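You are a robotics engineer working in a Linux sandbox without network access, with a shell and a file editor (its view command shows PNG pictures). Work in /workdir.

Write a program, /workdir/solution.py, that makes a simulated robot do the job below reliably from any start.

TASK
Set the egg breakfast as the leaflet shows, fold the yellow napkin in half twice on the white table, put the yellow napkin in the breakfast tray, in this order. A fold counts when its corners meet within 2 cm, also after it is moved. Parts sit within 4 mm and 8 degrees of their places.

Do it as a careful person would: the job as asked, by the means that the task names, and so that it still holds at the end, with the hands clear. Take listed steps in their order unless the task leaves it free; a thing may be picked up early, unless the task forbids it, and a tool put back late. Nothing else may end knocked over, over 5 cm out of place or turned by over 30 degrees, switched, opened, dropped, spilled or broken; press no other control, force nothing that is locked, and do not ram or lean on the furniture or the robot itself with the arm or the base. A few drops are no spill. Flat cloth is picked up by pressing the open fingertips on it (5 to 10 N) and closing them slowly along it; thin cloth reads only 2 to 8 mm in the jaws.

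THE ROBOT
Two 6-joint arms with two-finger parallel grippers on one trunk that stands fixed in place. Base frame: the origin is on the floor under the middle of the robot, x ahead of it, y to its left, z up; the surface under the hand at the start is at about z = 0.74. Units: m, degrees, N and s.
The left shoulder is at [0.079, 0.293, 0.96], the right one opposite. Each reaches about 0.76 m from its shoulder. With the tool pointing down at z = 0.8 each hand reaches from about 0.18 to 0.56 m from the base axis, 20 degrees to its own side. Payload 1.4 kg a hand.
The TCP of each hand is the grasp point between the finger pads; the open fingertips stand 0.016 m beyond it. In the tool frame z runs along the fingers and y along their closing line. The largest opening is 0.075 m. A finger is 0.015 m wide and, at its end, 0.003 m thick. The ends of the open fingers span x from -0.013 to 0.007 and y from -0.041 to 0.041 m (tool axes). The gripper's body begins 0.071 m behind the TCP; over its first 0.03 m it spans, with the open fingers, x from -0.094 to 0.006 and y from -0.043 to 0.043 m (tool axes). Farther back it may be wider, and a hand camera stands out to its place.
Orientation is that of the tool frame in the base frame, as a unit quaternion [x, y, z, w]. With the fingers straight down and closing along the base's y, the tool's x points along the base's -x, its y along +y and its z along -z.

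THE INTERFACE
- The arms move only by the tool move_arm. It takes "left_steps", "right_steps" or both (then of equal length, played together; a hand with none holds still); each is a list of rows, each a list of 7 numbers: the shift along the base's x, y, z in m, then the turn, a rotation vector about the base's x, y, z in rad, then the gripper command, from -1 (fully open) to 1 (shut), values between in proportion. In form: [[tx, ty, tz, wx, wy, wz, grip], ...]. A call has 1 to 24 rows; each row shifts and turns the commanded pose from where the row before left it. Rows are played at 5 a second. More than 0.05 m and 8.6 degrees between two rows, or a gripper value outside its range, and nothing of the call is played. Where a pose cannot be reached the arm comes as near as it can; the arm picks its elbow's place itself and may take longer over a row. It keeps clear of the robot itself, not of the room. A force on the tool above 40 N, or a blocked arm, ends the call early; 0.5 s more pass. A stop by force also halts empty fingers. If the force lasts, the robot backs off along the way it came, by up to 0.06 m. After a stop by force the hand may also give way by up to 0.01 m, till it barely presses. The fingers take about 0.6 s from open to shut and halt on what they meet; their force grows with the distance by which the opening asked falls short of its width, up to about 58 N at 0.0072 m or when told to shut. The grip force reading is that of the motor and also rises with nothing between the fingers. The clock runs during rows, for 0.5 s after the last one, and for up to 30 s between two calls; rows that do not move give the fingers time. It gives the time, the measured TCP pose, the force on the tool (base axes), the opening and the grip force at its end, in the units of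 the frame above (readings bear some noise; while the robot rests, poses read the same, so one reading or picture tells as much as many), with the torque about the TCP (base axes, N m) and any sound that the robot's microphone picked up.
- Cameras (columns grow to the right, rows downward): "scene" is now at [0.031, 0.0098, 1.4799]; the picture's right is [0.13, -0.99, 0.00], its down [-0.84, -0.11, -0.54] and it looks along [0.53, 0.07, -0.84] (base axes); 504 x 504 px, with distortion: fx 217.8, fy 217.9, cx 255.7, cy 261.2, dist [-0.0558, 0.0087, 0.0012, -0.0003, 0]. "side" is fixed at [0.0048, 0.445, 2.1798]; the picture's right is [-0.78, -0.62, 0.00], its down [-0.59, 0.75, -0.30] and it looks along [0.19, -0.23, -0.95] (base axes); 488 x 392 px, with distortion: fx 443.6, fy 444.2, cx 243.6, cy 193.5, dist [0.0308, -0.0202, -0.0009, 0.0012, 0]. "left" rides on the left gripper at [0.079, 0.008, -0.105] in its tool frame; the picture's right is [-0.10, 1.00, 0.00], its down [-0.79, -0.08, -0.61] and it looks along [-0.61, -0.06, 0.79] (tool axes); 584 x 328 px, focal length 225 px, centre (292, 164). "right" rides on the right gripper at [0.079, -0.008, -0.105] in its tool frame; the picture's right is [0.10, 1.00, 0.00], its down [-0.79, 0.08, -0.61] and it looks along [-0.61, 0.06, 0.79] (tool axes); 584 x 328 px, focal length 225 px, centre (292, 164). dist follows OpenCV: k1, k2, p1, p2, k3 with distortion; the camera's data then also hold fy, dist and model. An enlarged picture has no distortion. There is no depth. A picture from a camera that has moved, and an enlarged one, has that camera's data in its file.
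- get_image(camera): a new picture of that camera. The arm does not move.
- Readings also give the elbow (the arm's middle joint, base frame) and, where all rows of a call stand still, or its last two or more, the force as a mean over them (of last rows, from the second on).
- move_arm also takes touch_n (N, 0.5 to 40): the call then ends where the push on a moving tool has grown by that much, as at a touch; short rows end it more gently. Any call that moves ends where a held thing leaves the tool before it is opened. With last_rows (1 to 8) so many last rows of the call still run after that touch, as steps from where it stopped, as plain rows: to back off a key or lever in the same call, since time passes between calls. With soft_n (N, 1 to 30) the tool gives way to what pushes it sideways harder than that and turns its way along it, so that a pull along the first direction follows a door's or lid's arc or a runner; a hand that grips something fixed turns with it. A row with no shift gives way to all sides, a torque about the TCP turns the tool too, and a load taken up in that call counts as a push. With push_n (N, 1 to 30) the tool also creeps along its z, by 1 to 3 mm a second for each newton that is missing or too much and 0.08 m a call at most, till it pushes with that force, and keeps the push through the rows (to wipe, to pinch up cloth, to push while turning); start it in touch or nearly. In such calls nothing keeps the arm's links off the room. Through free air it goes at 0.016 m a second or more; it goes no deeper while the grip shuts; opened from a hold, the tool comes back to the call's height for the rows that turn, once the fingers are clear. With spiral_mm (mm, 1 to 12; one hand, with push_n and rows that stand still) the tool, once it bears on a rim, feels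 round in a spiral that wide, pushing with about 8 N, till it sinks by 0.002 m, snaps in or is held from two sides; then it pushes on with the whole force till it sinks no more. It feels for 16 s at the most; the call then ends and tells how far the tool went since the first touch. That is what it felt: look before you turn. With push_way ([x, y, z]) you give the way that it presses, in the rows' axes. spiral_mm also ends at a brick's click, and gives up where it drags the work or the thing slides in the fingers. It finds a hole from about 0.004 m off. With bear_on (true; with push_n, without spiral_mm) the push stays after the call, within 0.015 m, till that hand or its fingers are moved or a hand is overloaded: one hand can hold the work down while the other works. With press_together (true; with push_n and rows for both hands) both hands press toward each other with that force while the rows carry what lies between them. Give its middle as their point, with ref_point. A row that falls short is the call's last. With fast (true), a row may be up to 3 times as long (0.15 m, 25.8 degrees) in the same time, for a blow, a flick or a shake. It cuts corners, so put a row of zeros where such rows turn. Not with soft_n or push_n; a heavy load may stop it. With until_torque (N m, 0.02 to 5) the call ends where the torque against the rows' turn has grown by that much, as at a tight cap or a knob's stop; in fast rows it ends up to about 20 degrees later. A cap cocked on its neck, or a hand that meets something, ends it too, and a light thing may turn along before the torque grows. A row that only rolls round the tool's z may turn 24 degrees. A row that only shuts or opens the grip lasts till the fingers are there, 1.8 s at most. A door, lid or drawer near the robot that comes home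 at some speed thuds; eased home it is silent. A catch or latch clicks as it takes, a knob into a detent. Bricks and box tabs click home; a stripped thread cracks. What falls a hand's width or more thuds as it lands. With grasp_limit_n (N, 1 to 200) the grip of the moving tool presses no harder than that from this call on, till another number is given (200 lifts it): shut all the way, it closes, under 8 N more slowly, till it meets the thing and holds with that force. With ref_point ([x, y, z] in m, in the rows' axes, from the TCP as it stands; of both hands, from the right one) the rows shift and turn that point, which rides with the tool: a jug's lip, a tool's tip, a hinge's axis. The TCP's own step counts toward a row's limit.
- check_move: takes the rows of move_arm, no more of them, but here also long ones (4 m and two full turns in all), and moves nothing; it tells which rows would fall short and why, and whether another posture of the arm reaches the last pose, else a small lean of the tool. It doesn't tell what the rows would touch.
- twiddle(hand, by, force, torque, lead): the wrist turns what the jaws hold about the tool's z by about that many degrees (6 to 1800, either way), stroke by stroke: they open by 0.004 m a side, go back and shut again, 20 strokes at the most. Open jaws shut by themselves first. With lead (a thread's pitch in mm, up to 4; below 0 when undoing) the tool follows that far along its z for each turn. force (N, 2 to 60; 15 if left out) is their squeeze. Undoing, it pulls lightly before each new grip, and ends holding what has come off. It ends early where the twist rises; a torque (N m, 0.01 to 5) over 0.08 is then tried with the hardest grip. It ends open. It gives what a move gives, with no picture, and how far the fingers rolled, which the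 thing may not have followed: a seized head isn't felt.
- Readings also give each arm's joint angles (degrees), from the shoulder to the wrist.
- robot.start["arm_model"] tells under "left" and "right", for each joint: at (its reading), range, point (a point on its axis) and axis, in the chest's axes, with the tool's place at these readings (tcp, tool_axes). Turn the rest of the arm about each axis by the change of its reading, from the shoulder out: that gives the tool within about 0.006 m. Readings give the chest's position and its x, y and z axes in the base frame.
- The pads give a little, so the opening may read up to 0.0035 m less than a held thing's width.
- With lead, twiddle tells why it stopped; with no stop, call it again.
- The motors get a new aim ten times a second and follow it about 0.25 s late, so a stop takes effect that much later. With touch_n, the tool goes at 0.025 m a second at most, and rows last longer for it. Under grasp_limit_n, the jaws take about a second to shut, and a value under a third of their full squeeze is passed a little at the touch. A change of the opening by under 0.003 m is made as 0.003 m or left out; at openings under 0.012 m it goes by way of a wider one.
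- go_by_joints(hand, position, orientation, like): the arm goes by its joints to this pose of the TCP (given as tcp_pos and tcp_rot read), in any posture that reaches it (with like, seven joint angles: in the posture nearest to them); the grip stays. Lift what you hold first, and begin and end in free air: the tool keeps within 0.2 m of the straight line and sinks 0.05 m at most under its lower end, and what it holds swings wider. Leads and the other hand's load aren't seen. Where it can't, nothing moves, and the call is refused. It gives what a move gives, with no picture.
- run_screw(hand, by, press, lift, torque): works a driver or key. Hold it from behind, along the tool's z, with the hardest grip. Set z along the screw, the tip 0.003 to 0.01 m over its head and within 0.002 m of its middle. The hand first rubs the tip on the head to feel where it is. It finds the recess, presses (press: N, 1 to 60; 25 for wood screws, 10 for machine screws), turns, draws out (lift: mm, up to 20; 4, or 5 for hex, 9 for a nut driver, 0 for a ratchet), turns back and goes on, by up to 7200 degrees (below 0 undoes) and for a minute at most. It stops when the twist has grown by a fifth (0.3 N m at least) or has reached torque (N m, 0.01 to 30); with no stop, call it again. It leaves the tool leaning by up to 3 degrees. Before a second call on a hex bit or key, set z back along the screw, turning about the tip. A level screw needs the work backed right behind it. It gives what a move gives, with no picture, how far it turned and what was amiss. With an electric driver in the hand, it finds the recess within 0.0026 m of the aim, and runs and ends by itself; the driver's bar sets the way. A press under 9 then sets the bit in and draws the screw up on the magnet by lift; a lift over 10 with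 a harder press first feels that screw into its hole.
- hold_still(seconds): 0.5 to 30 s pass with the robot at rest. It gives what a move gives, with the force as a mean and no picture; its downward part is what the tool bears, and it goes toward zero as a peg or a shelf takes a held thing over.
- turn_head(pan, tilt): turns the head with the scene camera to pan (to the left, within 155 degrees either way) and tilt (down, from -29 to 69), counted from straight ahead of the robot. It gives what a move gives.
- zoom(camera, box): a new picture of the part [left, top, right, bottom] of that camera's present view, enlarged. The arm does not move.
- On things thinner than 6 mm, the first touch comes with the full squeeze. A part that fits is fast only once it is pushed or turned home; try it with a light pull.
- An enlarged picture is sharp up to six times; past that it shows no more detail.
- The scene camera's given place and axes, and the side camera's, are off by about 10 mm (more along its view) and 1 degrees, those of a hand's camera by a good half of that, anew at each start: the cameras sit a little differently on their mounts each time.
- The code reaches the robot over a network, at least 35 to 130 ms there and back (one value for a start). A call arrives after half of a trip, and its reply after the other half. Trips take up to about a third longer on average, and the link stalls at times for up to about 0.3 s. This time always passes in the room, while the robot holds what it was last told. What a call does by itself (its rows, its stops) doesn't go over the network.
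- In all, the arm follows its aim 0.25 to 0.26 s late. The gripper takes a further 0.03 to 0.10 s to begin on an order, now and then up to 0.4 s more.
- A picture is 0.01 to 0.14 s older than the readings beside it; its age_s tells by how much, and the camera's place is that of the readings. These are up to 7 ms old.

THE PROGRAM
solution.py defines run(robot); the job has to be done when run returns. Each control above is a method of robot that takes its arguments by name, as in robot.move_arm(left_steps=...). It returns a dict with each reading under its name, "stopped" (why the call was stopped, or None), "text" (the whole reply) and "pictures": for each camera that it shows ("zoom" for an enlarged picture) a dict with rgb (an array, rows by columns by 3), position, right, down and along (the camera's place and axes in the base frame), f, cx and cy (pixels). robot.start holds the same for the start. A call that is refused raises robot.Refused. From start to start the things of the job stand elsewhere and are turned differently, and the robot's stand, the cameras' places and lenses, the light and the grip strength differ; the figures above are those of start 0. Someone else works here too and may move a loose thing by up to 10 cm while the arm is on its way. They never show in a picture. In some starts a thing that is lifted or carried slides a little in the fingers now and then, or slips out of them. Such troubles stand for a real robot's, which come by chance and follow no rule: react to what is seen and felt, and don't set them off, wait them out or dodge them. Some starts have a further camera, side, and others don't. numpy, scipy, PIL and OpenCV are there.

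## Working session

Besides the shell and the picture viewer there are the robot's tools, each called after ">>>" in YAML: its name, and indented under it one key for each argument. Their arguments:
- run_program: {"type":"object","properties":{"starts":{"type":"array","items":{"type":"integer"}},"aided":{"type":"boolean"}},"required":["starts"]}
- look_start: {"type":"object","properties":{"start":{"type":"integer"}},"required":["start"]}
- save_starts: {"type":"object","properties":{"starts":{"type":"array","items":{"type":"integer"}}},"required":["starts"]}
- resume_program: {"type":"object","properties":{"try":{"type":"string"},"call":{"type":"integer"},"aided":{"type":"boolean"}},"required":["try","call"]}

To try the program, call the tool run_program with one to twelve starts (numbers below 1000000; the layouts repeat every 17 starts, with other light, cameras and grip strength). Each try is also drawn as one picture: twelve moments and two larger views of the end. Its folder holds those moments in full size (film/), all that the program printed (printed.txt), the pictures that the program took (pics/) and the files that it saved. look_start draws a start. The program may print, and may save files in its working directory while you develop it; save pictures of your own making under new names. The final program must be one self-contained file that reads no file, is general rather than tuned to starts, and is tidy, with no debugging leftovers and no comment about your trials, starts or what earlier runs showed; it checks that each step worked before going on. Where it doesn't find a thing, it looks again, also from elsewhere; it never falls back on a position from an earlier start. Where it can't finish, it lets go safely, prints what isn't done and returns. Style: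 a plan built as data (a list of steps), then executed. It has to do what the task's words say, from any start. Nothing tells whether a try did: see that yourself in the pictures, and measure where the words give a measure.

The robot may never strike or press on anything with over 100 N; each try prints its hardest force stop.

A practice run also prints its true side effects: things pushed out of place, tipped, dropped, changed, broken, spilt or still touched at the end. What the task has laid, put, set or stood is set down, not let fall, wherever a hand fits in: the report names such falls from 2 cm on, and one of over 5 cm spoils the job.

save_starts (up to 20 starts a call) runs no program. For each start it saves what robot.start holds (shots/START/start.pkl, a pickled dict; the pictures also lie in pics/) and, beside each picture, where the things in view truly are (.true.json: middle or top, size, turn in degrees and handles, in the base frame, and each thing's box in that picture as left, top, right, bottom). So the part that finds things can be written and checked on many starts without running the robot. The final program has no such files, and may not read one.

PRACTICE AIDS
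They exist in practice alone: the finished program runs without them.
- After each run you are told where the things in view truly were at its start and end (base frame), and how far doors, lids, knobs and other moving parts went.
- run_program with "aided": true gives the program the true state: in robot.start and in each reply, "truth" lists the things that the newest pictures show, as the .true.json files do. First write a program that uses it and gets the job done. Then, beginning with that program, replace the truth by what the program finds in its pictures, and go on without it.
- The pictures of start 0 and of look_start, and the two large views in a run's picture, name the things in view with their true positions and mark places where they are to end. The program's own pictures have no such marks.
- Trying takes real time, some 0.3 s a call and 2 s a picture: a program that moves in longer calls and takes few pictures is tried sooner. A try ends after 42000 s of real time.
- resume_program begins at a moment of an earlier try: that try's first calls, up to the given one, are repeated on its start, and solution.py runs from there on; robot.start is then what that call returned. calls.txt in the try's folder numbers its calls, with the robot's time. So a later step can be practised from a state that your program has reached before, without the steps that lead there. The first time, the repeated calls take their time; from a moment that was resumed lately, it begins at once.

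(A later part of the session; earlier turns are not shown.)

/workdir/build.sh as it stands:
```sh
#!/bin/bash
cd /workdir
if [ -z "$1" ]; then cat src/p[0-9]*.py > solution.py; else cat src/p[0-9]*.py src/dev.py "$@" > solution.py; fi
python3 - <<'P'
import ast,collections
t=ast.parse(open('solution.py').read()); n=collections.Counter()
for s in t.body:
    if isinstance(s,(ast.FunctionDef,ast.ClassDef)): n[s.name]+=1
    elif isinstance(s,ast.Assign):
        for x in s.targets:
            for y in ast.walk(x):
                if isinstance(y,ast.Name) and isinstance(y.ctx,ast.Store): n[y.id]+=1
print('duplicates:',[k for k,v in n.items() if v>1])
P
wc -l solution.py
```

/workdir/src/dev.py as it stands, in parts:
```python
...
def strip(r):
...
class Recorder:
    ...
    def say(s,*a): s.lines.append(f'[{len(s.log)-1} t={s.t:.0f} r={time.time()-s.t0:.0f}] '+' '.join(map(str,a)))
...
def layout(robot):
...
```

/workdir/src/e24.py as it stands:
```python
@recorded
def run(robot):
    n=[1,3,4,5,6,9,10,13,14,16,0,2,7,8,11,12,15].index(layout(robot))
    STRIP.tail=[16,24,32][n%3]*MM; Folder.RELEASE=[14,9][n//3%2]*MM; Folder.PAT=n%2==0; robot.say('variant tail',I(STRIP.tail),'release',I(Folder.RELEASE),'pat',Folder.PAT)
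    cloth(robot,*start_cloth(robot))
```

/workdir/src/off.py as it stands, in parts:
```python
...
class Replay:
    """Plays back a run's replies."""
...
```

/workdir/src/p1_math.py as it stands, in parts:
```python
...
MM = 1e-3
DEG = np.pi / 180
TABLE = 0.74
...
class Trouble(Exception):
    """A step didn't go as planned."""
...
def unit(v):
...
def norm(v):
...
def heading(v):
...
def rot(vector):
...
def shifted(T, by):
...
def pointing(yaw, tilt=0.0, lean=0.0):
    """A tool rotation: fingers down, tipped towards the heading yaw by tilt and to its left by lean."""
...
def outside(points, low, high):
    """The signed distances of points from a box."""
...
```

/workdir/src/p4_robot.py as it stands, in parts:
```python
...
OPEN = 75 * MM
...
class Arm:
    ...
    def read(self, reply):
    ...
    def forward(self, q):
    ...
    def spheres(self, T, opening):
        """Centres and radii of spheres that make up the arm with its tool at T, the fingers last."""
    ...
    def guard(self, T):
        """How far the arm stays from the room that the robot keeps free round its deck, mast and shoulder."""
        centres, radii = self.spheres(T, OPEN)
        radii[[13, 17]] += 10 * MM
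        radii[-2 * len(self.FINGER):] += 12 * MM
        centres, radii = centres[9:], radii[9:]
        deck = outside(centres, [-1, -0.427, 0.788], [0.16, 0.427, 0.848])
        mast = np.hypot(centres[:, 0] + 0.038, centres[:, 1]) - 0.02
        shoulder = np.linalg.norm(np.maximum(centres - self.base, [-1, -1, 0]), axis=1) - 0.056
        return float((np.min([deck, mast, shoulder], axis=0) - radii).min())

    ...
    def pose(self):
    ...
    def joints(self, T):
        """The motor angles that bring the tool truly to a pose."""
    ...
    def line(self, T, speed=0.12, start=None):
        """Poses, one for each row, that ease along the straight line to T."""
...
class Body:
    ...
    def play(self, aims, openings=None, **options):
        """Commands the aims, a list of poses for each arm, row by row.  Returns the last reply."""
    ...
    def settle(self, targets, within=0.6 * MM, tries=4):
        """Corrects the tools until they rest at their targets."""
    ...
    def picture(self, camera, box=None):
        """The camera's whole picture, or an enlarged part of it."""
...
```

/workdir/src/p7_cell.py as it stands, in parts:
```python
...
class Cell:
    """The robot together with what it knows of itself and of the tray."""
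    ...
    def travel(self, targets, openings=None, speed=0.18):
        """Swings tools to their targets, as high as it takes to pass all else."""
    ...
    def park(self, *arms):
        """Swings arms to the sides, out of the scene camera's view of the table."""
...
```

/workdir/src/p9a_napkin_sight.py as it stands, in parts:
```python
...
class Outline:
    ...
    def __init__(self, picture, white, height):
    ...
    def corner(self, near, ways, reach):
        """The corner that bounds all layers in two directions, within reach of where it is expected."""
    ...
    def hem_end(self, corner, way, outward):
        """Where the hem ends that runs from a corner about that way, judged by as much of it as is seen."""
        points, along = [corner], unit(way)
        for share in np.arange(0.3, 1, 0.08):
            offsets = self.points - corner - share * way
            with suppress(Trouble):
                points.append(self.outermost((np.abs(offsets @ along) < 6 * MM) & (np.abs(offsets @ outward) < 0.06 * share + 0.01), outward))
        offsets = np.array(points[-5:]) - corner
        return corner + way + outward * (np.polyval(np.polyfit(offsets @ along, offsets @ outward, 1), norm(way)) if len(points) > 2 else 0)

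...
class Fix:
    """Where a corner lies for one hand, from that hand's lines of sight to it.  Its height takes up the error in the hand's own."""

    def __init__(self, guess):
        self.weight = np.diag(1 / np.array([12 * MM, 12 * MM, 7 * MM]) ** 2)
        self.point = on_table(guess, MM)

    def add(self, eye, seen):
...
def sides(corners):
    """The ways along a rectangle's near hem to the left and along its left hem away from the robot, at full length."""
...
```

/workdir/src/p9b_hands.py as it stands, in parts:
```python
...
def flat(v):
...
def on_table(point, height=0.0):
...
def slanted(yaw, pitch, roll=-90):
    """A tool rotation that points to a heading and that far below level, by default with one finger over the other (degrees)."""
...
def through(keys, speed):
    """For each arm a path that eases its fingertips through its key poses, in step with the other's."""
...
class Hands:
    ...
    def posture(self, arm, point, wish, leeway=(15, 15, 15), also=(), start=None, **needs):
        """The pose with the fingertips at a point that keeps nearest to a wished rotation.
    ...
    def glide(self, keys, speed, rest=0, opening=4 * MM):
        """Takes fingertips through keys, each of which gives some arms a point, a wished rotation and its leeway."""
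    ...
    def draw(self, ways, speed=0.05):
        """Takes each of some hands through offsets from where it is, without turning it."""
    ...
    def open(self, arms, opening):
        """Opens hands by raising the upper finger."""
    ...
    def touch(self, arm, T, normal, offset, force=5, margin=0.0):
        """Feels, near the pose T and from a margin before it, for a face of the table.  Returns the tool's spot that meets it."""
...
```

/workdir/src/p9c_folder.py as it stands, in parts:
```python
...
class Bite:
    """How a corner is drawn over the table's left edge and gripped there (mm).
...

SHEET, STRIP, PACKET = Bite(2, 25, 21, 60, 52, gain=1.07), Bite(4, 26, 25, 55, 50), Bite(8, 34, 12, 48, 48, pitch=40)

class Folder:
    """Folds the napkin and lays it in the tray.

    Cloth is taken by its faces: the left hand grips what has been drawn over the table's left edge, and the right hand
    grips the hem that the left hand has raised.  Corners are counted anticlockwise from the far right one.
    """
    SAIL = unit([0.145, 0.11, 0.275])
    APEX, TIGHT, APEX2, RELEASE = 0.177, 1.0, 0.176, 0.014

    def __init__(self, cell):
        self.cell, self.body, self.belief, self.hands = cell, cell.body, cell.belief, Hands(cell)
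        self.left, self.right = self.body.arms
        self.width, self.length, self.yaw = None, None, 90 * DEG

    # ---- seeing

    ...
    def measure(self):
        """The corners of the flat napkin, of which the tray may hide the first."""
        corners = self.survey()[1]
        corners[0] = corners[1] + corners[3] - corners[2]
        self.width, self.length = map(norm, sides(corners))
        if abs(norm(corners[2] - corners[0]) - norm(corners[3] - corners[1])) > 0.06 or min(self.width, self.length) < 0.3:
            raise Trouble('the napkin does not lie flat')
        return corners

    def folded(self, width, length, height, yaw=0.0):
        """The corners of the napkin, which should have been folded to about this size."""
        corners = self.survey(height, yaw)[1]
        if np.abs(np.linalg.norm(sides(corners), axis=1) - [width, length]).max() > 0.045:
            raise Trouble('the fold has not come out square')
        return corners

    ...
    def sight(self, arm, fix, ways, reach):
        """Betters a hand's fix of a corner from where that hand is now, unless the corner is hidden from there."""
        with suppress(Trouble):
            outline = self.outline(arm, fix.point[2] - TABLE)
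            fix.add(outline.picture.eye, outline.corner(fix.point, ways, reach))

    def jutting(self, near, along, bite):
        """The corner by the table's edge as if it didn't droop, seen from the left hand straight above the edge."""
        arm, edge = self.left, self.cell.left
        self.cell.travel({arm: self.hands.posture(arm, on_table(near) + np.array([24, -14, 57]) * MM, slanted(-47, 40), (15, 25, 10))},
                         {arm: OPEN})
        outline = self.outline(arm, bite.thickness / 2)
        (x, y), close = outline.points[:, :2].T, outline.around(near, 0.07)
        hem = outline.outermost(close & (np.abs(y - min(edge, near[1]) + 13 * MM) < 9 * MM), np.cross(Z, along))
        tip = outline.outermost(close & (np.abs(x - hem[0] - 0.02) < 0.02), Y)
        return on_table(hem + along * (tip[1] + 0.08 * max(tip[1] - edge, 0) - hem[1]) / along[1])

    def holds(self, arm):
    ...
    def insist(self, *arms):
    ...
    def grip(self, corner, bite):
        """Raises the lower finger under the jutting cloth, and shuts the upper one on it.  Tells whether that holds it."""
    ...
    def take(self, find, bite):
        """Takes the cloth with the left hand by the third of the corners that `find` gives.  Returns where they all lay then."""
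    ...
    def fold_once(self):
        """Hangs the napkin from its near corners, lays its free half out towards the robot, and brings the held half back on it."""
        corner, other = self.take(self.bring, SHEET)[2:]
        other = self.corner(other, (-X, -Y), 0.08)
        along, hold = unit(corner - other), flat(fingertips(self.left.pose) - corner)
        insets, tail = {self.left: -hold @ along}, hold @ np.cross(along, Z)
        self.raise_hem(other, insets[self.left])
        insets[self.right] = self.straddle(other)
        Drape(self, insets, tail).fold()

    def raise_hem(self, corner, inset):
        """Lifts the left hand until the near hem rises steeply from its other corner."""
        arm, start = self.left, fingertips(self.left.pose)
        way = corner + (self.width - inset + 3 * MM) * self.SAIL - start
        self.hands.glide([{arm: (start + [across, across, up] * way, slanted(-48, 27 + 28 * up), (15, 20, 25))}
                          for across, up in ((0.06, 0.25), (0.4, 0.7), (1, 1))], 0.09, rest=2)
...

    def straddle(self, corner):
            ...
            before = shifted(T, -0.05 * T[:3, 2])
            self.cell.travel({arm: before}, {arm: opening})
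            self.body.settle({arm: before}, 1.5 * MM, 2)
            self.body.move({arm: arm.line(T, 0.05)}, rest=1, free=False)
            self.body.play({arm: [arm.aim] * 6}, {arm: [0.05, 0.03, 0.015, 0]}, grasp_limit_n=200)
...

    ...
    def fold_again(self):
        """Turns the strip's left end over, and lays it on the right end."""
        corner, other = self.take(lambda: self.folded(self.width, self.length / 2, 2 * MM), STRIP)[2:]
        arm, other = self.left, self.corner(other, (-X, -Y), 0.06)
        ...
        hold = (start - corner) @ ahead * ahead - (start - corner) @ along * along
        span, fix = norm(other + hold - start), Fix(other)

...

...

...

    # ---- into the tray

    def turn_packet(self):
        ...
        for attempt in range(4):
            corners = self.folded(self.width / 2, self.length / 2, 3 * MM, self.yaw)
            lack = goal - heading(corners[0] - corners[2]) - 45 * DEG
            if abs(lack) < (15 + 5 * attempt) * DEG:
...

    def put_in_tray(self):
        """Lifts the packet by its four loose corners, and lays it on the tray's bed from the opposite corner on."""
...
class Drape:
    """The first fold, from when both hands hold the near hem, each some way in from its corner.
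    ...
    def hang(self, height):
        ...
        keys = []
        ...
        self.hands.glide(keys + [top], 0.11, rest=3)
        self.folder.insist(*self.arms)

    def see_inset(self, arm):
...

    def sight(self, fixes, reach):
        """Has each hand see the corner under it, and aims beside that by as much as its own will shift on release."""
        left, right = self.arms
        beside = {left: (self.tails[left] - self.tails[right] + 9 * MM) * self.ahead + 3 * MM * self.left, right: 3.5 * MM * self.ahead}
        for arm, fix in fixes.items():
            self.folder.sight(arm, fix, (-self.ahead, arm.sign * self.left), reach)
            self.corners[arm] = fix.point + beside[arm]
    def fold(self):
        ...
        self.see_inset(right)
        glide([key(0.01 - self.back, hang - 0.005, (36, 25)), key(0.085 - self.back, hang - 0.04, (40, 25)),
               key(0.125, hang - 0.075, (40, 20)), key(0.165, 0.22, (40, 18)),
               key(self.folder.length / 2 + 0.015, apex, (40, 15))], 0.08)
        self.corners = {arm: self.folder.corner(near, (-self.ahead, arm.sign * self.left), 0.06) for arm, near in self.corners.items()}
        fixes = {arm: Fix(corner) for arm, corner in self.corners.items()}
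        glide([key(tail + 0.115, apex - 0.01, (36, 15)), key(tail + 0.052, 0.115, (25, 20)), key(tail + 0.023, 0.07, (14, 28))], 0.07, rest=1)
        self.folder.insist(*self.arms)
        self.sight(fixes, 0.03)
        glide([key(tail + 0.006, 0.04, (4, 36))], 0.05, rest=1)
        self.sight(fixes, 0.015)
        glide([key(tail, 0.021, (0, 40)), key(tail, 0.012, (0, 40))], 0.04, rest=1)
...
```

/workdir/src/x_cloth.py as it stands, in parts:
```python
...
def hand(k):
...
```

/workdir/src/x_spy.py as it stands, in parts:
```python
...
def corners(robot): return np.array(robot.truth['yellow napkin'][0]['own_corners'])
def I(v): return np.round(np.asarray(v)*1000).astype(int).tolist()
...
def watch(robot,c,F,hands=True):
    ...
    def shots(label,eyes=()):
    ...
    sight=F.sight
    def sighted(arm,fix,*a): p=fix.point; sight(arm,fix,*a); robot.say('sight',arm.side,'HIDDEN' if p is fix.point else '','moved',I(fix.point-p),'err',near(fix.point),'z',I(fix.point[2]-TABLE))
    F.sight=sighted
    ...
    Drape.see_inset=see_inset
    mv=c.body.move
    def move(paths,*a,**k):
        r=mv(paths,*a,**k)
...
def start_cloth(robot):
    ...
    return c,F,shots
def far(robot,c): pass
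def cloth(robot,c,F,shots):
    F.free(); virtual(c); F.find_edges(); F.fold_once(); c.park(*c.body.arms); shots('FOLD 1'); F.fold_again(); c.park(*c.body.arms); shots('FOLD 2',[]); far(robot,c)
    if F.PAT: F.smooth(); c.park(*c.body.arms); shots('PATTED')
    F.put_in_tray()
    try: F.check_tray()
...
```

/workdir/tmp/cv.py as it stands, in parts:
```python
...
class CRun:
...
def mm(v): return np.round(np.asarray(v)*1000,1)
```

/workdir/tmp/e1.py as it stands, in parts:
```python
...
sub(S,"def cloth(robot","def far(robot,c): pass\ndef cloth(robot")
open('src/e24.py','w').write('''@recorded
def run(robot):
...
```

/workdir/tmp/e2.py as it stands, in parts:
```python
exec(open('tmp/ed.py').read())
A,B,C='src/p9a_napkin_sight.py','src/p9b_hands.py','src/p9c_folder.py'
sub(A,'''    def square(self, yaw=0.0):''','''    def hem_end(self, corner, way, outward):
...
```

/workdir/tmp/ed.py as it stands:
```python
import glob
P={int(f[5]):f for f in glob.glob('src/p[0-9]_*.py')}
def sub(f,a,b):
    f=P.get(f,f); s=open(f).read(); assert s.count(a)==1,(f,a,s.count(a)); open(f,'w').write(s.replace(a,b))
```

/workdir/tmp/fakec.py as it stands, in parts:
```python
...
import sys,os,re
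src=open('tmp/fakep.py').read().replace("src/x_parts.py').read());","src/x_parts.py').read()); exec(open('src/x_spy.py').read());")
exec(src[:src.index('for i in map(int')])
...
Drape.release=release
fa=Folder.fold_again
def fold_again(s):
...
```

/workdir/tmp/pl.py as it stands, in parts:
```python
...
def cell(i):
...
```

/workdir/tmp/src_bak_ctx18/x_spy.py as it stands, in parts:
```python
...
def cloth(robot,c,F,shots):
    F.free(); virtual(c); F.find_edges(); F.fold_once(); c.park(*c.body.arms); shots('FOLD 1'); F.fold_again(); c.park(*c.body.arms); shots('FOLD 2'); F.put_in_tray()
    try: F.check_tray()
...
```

```bash
cd /workdir && cat > tmp/e3.py <<'E'
exec(open('tmp/ed.py').read())
A,B,C='src/p9a_napkin_sight.py','src/p9b_hands.py','src/p9c_folder.py'
# guard at the pose that the robot reads
sub(4,'''        centres, radii = self.spheres(T, OPEN)
        radii[[13, 17]]''','''        centres, radii = self.spheres(self.forward(self.joints(T)), OPEN)
        radii[[13, 17]]''')
sub(C,'''        self.width, self.length = map(norm, sides(corners))
        if abs(norm(corners[2] - corners[0]) - norm(corners[3] - corners[1])) > 0.06 or min(self.width, self.length) < 0.3:
            raise Trouble('the napkin does not lie flat')
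''','''        width, length = map(norm, sides(corners))
        if abs(norm(corners[2] - corners[0]) - norm(corners[3] - corners[1])) > 0.06 or min(width, length) < 0.3:
            raise Trouble('the napkin does not lie flat')
        self.width, self.length = max(self.width, width), max(self.length, length)
''')
sub(C,"self.width, self.length, self.yaw = None, None, 90 * DEG","self.width, self.length, self.yaw = 0.0, 0.0, 90 * DEG")
sub(C,"(self.width - inset + 3 * MM) * self.SAIL - start","(max(self.width, self.length) - inset + self.TIGHT) * self.SAIL - start")
sub(C,'''np.array([24, -14, 57]) * MM, slanted(-47, 40), (15, 25, 10))},
                         {arm: OPEN})''','''np.array([36, -14, 57]) * MM, slanted(-47, 40), (15, 25, 10))},
                         {arm: 0})''')
sub(C,'''        """Betters a hand's fix of a corner from where that hand is now, unless the corner is hidden from there."""
        with suppress(Trouble):
            outline = self.outline(arm, fix.point[2] - TABLE)
            fix.add(outline.picture.eye, outline.corner(fix.point, ways, reach))
''','''        """Betters a hand's fix of a corner, unless that is hidden from the hand.  Returns how far from the old fix it was seen."""
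        with suppress(Trouble):
            outline, before = self.outline(arm, fix.point[2] - TABLE), fix.point
            seen = outline.corner(before, ways, reach)
            fix.add(outline.picture.eye, seen)
            return seen - before
        return np.zeros(3)
''')
sub(C,'''    def folded(self, width, length, height, yaw=0.0):''','''    def strip(self):
        return self.folded(self.width, self.length / 2, 2 * MM)

    def packet(self):
        return self.folded(self.width / 2, self.length / 2, 3 * MM, self.yaw)

    def folded(self, width, length, height, yaw=0.0):''')
sub(C,"self.take(lambda: self.folded(self.width, self.length / 2, 2 * MM), STRIP)","self.take(self.strip, STRIP)")
sub(C,"            corners = self.folded(self.width / 2, self.length / 2, 3 * MM, self.yaw)\n","            corners = self.packet()\n")
s=open(C).read(); a=s.index("        span, fix = norm(other + hold - start)"); b=s.index("    # ---- into the tray")
s=s[:a]+'''        span, fix = norm(other + hold - start), Fix(other + 5 * MM * (ahead - along), 5 * MM)

        def key(back, height, turned):
            point = fix.point + hold - 3 * MM * ahead + (back - MM) * along + height * Z
            return {arm: (point, rot((36 + 109 * turned) * DEG * ahead) @ slanted(-45, 0), (15, 20, 25))}

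        keys = [key(0.97 * span, 0.035, 0.1), key(0.78 * span, 0.11, 0.3), key(0.48 * span, 0.171, 0.55), key(0.087, 0.156, 0.68)]
        for _ in range(3):
            self.hands.glide(keys + [key(0.048, 0.122, 0.8), key(0.017, 0.073, 0.95)], 0.085, rest=1)
            self.insist(arm)
            self.sight(arm, fix, (-ahead, -along), 0.04)
            self.hands.glide([key(0.003, 0.04, 1)], 0.06, rest=1)
            slid = self.sight(arm, fix, (-ahead, -along), 0.035)
            if norm(slid) < 7 * MM:
                break
            fix = Fix(fix.point + slid / 2, 5 * MM)
            keys = [key(0.025, 0.08, 0.95)]
        self.hands.glide([key(0, 0.024, 1), key(0, 0.014, 1)], 0.04, rest=1)
        out = unit(-along - 0.35 * ahead)
        self.body.play({arm: [arm.aim] * 3}, {arm: [self.RELEASE]})
        self.hands.draw({arm: [0.01 * out + 0.004 * Z, 0.036 * out + 0.006 * Z, 0.045 * out + 0.06 * Z]})
        self.smooth(self.packet(), 2, PACKET)

    def smooth(self, corners, which, bite):
        """Strokes the layers at a corner flat, from within."""
        arm, tip = self.left, on_table(corners[which], bite.thickness / 2)
        inward = unit(flat(unit(corners[which - 1] - tip) + unit(corners[which - 3] - tip)))
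        T = self.hands.posture(arm, tip + 0.016 * inward, pointing(heading(tip - arm.base)), (12, 12, 60), [0.05 * inward + 0.06 * Z])
        self.cell.travel({arm: shifted(T, 0.05 * inward + 0.06 * Z)}, {arm: 0})
        self.body.move(through({arm: [arm.target, shifted(T, 0.045 * inward + 0.02 * Z), shifted(T, 0.007 * Z)]}, 0.06), free=False)
        self.hands.touch(arm, T, Z, tip[2], 3)
        self.body.move({arm: arm.line(shifted(arm.pose, 0.06 * Z), 0.06, arm.pose)}, free=False)

'''+s[b:]
a=s.index("        glide([key(0.01 - self.back"); b=s.index("        self.folder.insist(*self.arms)\n        self.sight")
s=s[:a]+'''        glide([key(0.01 - self.back, hang - 0.005, (36, 25)), key(0.085 - self.back, hang - 0.04, (40, 25)),
               key(0.125, hang - 0.075, (40, 20)), key(0.165, 0.22, (40, 18))], 0.08)
        self.see_hem()
        fixes = {arm: Fix(corner) for arm, corner in self.corners.items()}
        glide([key(self.folder.length / 2 + 0.01, apex, (40, 15)), key(tail + 0.115, apex - 0.01, (36, 15)),
               key(tail + 0.052, 0.115, (25, 20)), key(tail + 0.023, 0.07, (14, 28))], 0.07, rest=1)
'''+s[b:]
open(C,'w').write(s)
sub(C,"        self.sight(fixes, 0.03)\n","        self.sight(fixes, 0.04)\n")
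sub(C,"self.sight(fixes, 0.015)","self.sight(fixes, 0.02)")
sub(C,'''    def sight(self, fixes, reach):''','''    def see_hem(self):
        """Sees where the lower corners have come to lie.  The right arm may hide its own."""
        left, right = self.arms
        with suppress(Trouble):
            outline = self.folder.outline(None, 2 * MM)
            self.corners[left] = on_table(outline.corner(self.corners[left], (-self.ahead, self.left), 0.07))
            self.corners[right] = on_table(outline.hem_end(self.corners[left], -self.folder.width * self.left, -self.ahead))
            self.corners[right] = on_table(outline.corner(self.corners[right], (-self.ahead, -self.left), 0.04))

    def sight(self, fixes, reach):''')
sub(C,'''        beside = {left: (self.tails[left] - self.tails[right] + 9 * MM) * self.ahead + 3 * MM * self.left, right: 3.5 * MM * self.ahead}
''','''        beside = {left: (self.tails[left] - self.tails[right] + 9 * MM) * self.ahead + 3 * MM * self.left,
                  right: 6 * MM * self.ahead - 4 * MM * self.left}
''')
sub(C,'''        Drape(self, insets, tail).fold()
''','''        Drape(self, insets, tail).fold()
        self.smooth(self.strip(), 3, STRIP)
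''')
sub(A,'''    def __init__(self, guess):
        self.weight = np.diag(1 / np.array([12 * MM, 12 * MM, 7 * MM]) ** 2)
        self.point = on_table(guess, MM)
''','''    def __init__(self, guess, height=2 * MM):
        self.weight = np.diag(1 / np.array([15 * MM, 15 * MM, 6 * MM]) ** 2)
        self.point = on_table(guess, height)
''')
sub(C,'''            self.cell.travel({arm: before}, {arm: opening})
            self.body.settle({arm: before}, 1.5 * MM, 2)
''','''            with suppress(Trouble):
                self.cell.travel({arm: before}, {arm: opening})
            self.body.settle({arm: before}, 1.5 * MM, 2)
''') if 0 else None
sub(C,"Bite(4, 26, 25, 55, 50)","Bite(4, 26, 26, 55, 50)")
sub(C,"APEX, TIGHT, APEX2, RELEASE = 0.177, 1.0, 0.176, 0.014","APEX, TIGHT, RELEASE = 0.177, 0.0, 0.012")
S='src/x_spy.py'
sub(S,"def sighted(arm,fix,*a): p=fix.point; sight(arm,fix,*a); robot.say(","def sighted(arm,fix,*a): p=fix.point; r=sight(arm,fix,*a); robot.say(")
sub(S,"'z',I(fix.point[2]-TABLE))","'z',I(fix.point[2]-TABLE),'seen',I(r[:2])); return r")
sub(S,"shots('FOLD 2',[]); far(robot,c)\n    if F.PAT: F.smooth(); c.park(*c.body.arms); shots('PATTED')\n    F.put_in_tray()","shots('FOLD 2'); F.put_in_tray()")
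sub(S,"def far(robot,c): pass\n","")
sub(S,"    mv=c.body.move\n","""    hem=Drape.hem0=getattr(Drape,'hem0',Drape.see_hem)
    def see_hem(s): hem(s); robot.say('hem err',*map(near,s.corners.values()))
    Drape.see_hem=see_hem
    mv=c.body.move
""")
open('src/e24.py','w').write('''@recorded
def run(robot):
    n=[1,3,4,5,6,9,10,13,14,16,0,2,7,8,11,12,15].index(layout(robot))
    STRIP.tail=[23,30][n%2]*MM; Folder.TIGHT=[0,6,12][n%3]*MM; robot.say('variant tail',I(STRIP.tail),'tight',I(Folder.TIGHT))
    cloth(robot,*start_cloth(robot))
''')
E
python3 tmp/e3.py && ./build.sh src/x_spy.py src/e24.py; python3 - <<'P'
exec(open('tmp/cv.py').read())
r=CRun('029',146); rr=Replay(r.d); c=Cell(rr); R=c.body.right; x=r.D[max(r.D)]['x']; R.errors=x[30:45]
l=rr.log[53]; print(l[2]['text'][:420]); R.read(l[2]); print('q',R.q/DEG,'nominal tcp',R.forward(R.q)[:3,3],'true',R.pose[:3,3],'guard',mm(R.guard(R.pose)))
ce,ra=R.spheres(R.forward(R.q),OPEN); d=outside(ce,[-1,-0.427,0.788],[0.16,0.427,0.848])-ra; i=np.argsort(d)[:4]; print(i,mm(d[i]),ce[i])
P
```

```text
duplicates: []
2724 solution.py
t: 106.7
left_tcp_pos: [0.46, 0.1043, 1.0235]
left_tcp_rot: [-0.343, 0.887, -0.289, 0.111]
left_wrist_force: [-4.2, 1.7, -2.2]
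left_torque: [-0.08, -0.08, -0.08]
left_finger_gap: 0.0017
left_gripper_force: 50.9
left_joint angles: [14.3, 14.9, 0.0, 87.5, 46.3, 71.0, 61.9]
left_elbow: [0.145, 0.2781, 1.2151]
right_tcp_pos: [0.2913, -0.0073, 0.81]
right_tcp_rot: [-0.274, 0.84, 0.204, 0.421]
right_wrist_force: [0.1, -0.4
q [ 53.75  17.08 152.86 -45.35  -8.12  13.35] nominal tcp [ 0.29 -0.01  0.81] true [ 0.3  -0.02  0.8 ] guard -1.1
[17 18 22 19] [ 8.9 33.1 46.  48.5] [[ 0.19 -0.1   0.8 ]
 [ 0.2  -0.09  0.82]
 [ 0.22 -0.03  0.88]
 [ 0.22 -0.08  0.84]]
```

```bash
cd /workdir && python3 - <<'E'
exec(open('tmp/ed.py').read())
C='src/p9c_folder.py'
sub(C,'''            self.cell.travel({arm: before}, {arm: opening})
            self.body.settle({arm: before}, 1.5 * MM, 2)
            self.body.move({arm: arm.line(T, 0.05)}, rest=1, free=False)
            self.body.play({arm: [arm.aim] * 6}, {arm: [0.05, 0.03, 0.015, 0]}, grasp_limit_n=200)
            if self.holds(arm):
                return up - 5 * MM
            self.body.grip(arm, opening, 2)
            self.body.move({arm: arm.line(before, 0.06)}, free=False)
''','''            with suppress(Trouble):
                self.cell.travel({arm: before}, {arm: opening})
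                self.body.settle({arm: before}, 1.5 * MM, 2)
                self.body.move({arm: arm.line(T, 0.05)}, rest=1, free=False)
                self.body.play({arm: [arm.aim] * 6}, {arm: [0.05, 0.03, 0.015, 0]}, grasp_limit_n=200)
                if self.holds(arm):
                    return up - 5 * MM
                self.body.grip(arm, opening, 2)
                self.body.move({arm: arm.line(before, 0.06)}, free=False)
''')
f='tmp/fakec.py'
s=open(f).read(); a=s.index("fa=Folder.fold_again"); b=s.index("Thing0=")
s=s[:a]+'''pk=Folder.packet
def packet(s):
    Q=s.Q
    if norm(Q[2]-Q[3])>.3: s.Q=np.array([(Q[0]+Q[1])/2,(Q[2]+Q[3])/2,Q[3],Q[0]])
    return pk(s)
Folder.packet=packet
'''+s[b:]; open(f,'w').write(s)
E
./build.sh src/x_spy.py src/e24.py; (timeout 500 python3 tmp/fakec.py src/e24.py 1 3 4 5 6 9 > tmp/o1.txt 2>&1 &  timeout 500 python3 tmp/fakec.py src/e24.py 10 13 14 16 7 8 > tmp/o2.txt 2>&1; wait); cat tmp/o1.txt tmp/o2.txt | sed -E 's/^\[([0-9]+) t=[0-9]+ r=[0-9]+\]/\1/' | grep -E "==|J[0-9]|TROUBLE|ENDED|Error|!!|off|File" | cut -c1-150; grep -c bed tmp/o1.txt tmp/o2.txt
```

```text
duplicates: []
2725 solution.py
== 1 28 s
== 3 18 s
== 4 20 s
== 5 18 s
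== 6 17 s
== 9 16 s
== 10 18 s
== 13 20 s
== 14 20 s
== 16 20 s
== 7 22 s
== 8 29 s
tmp/o1.txt:6
tmp/o2.txt:6
```

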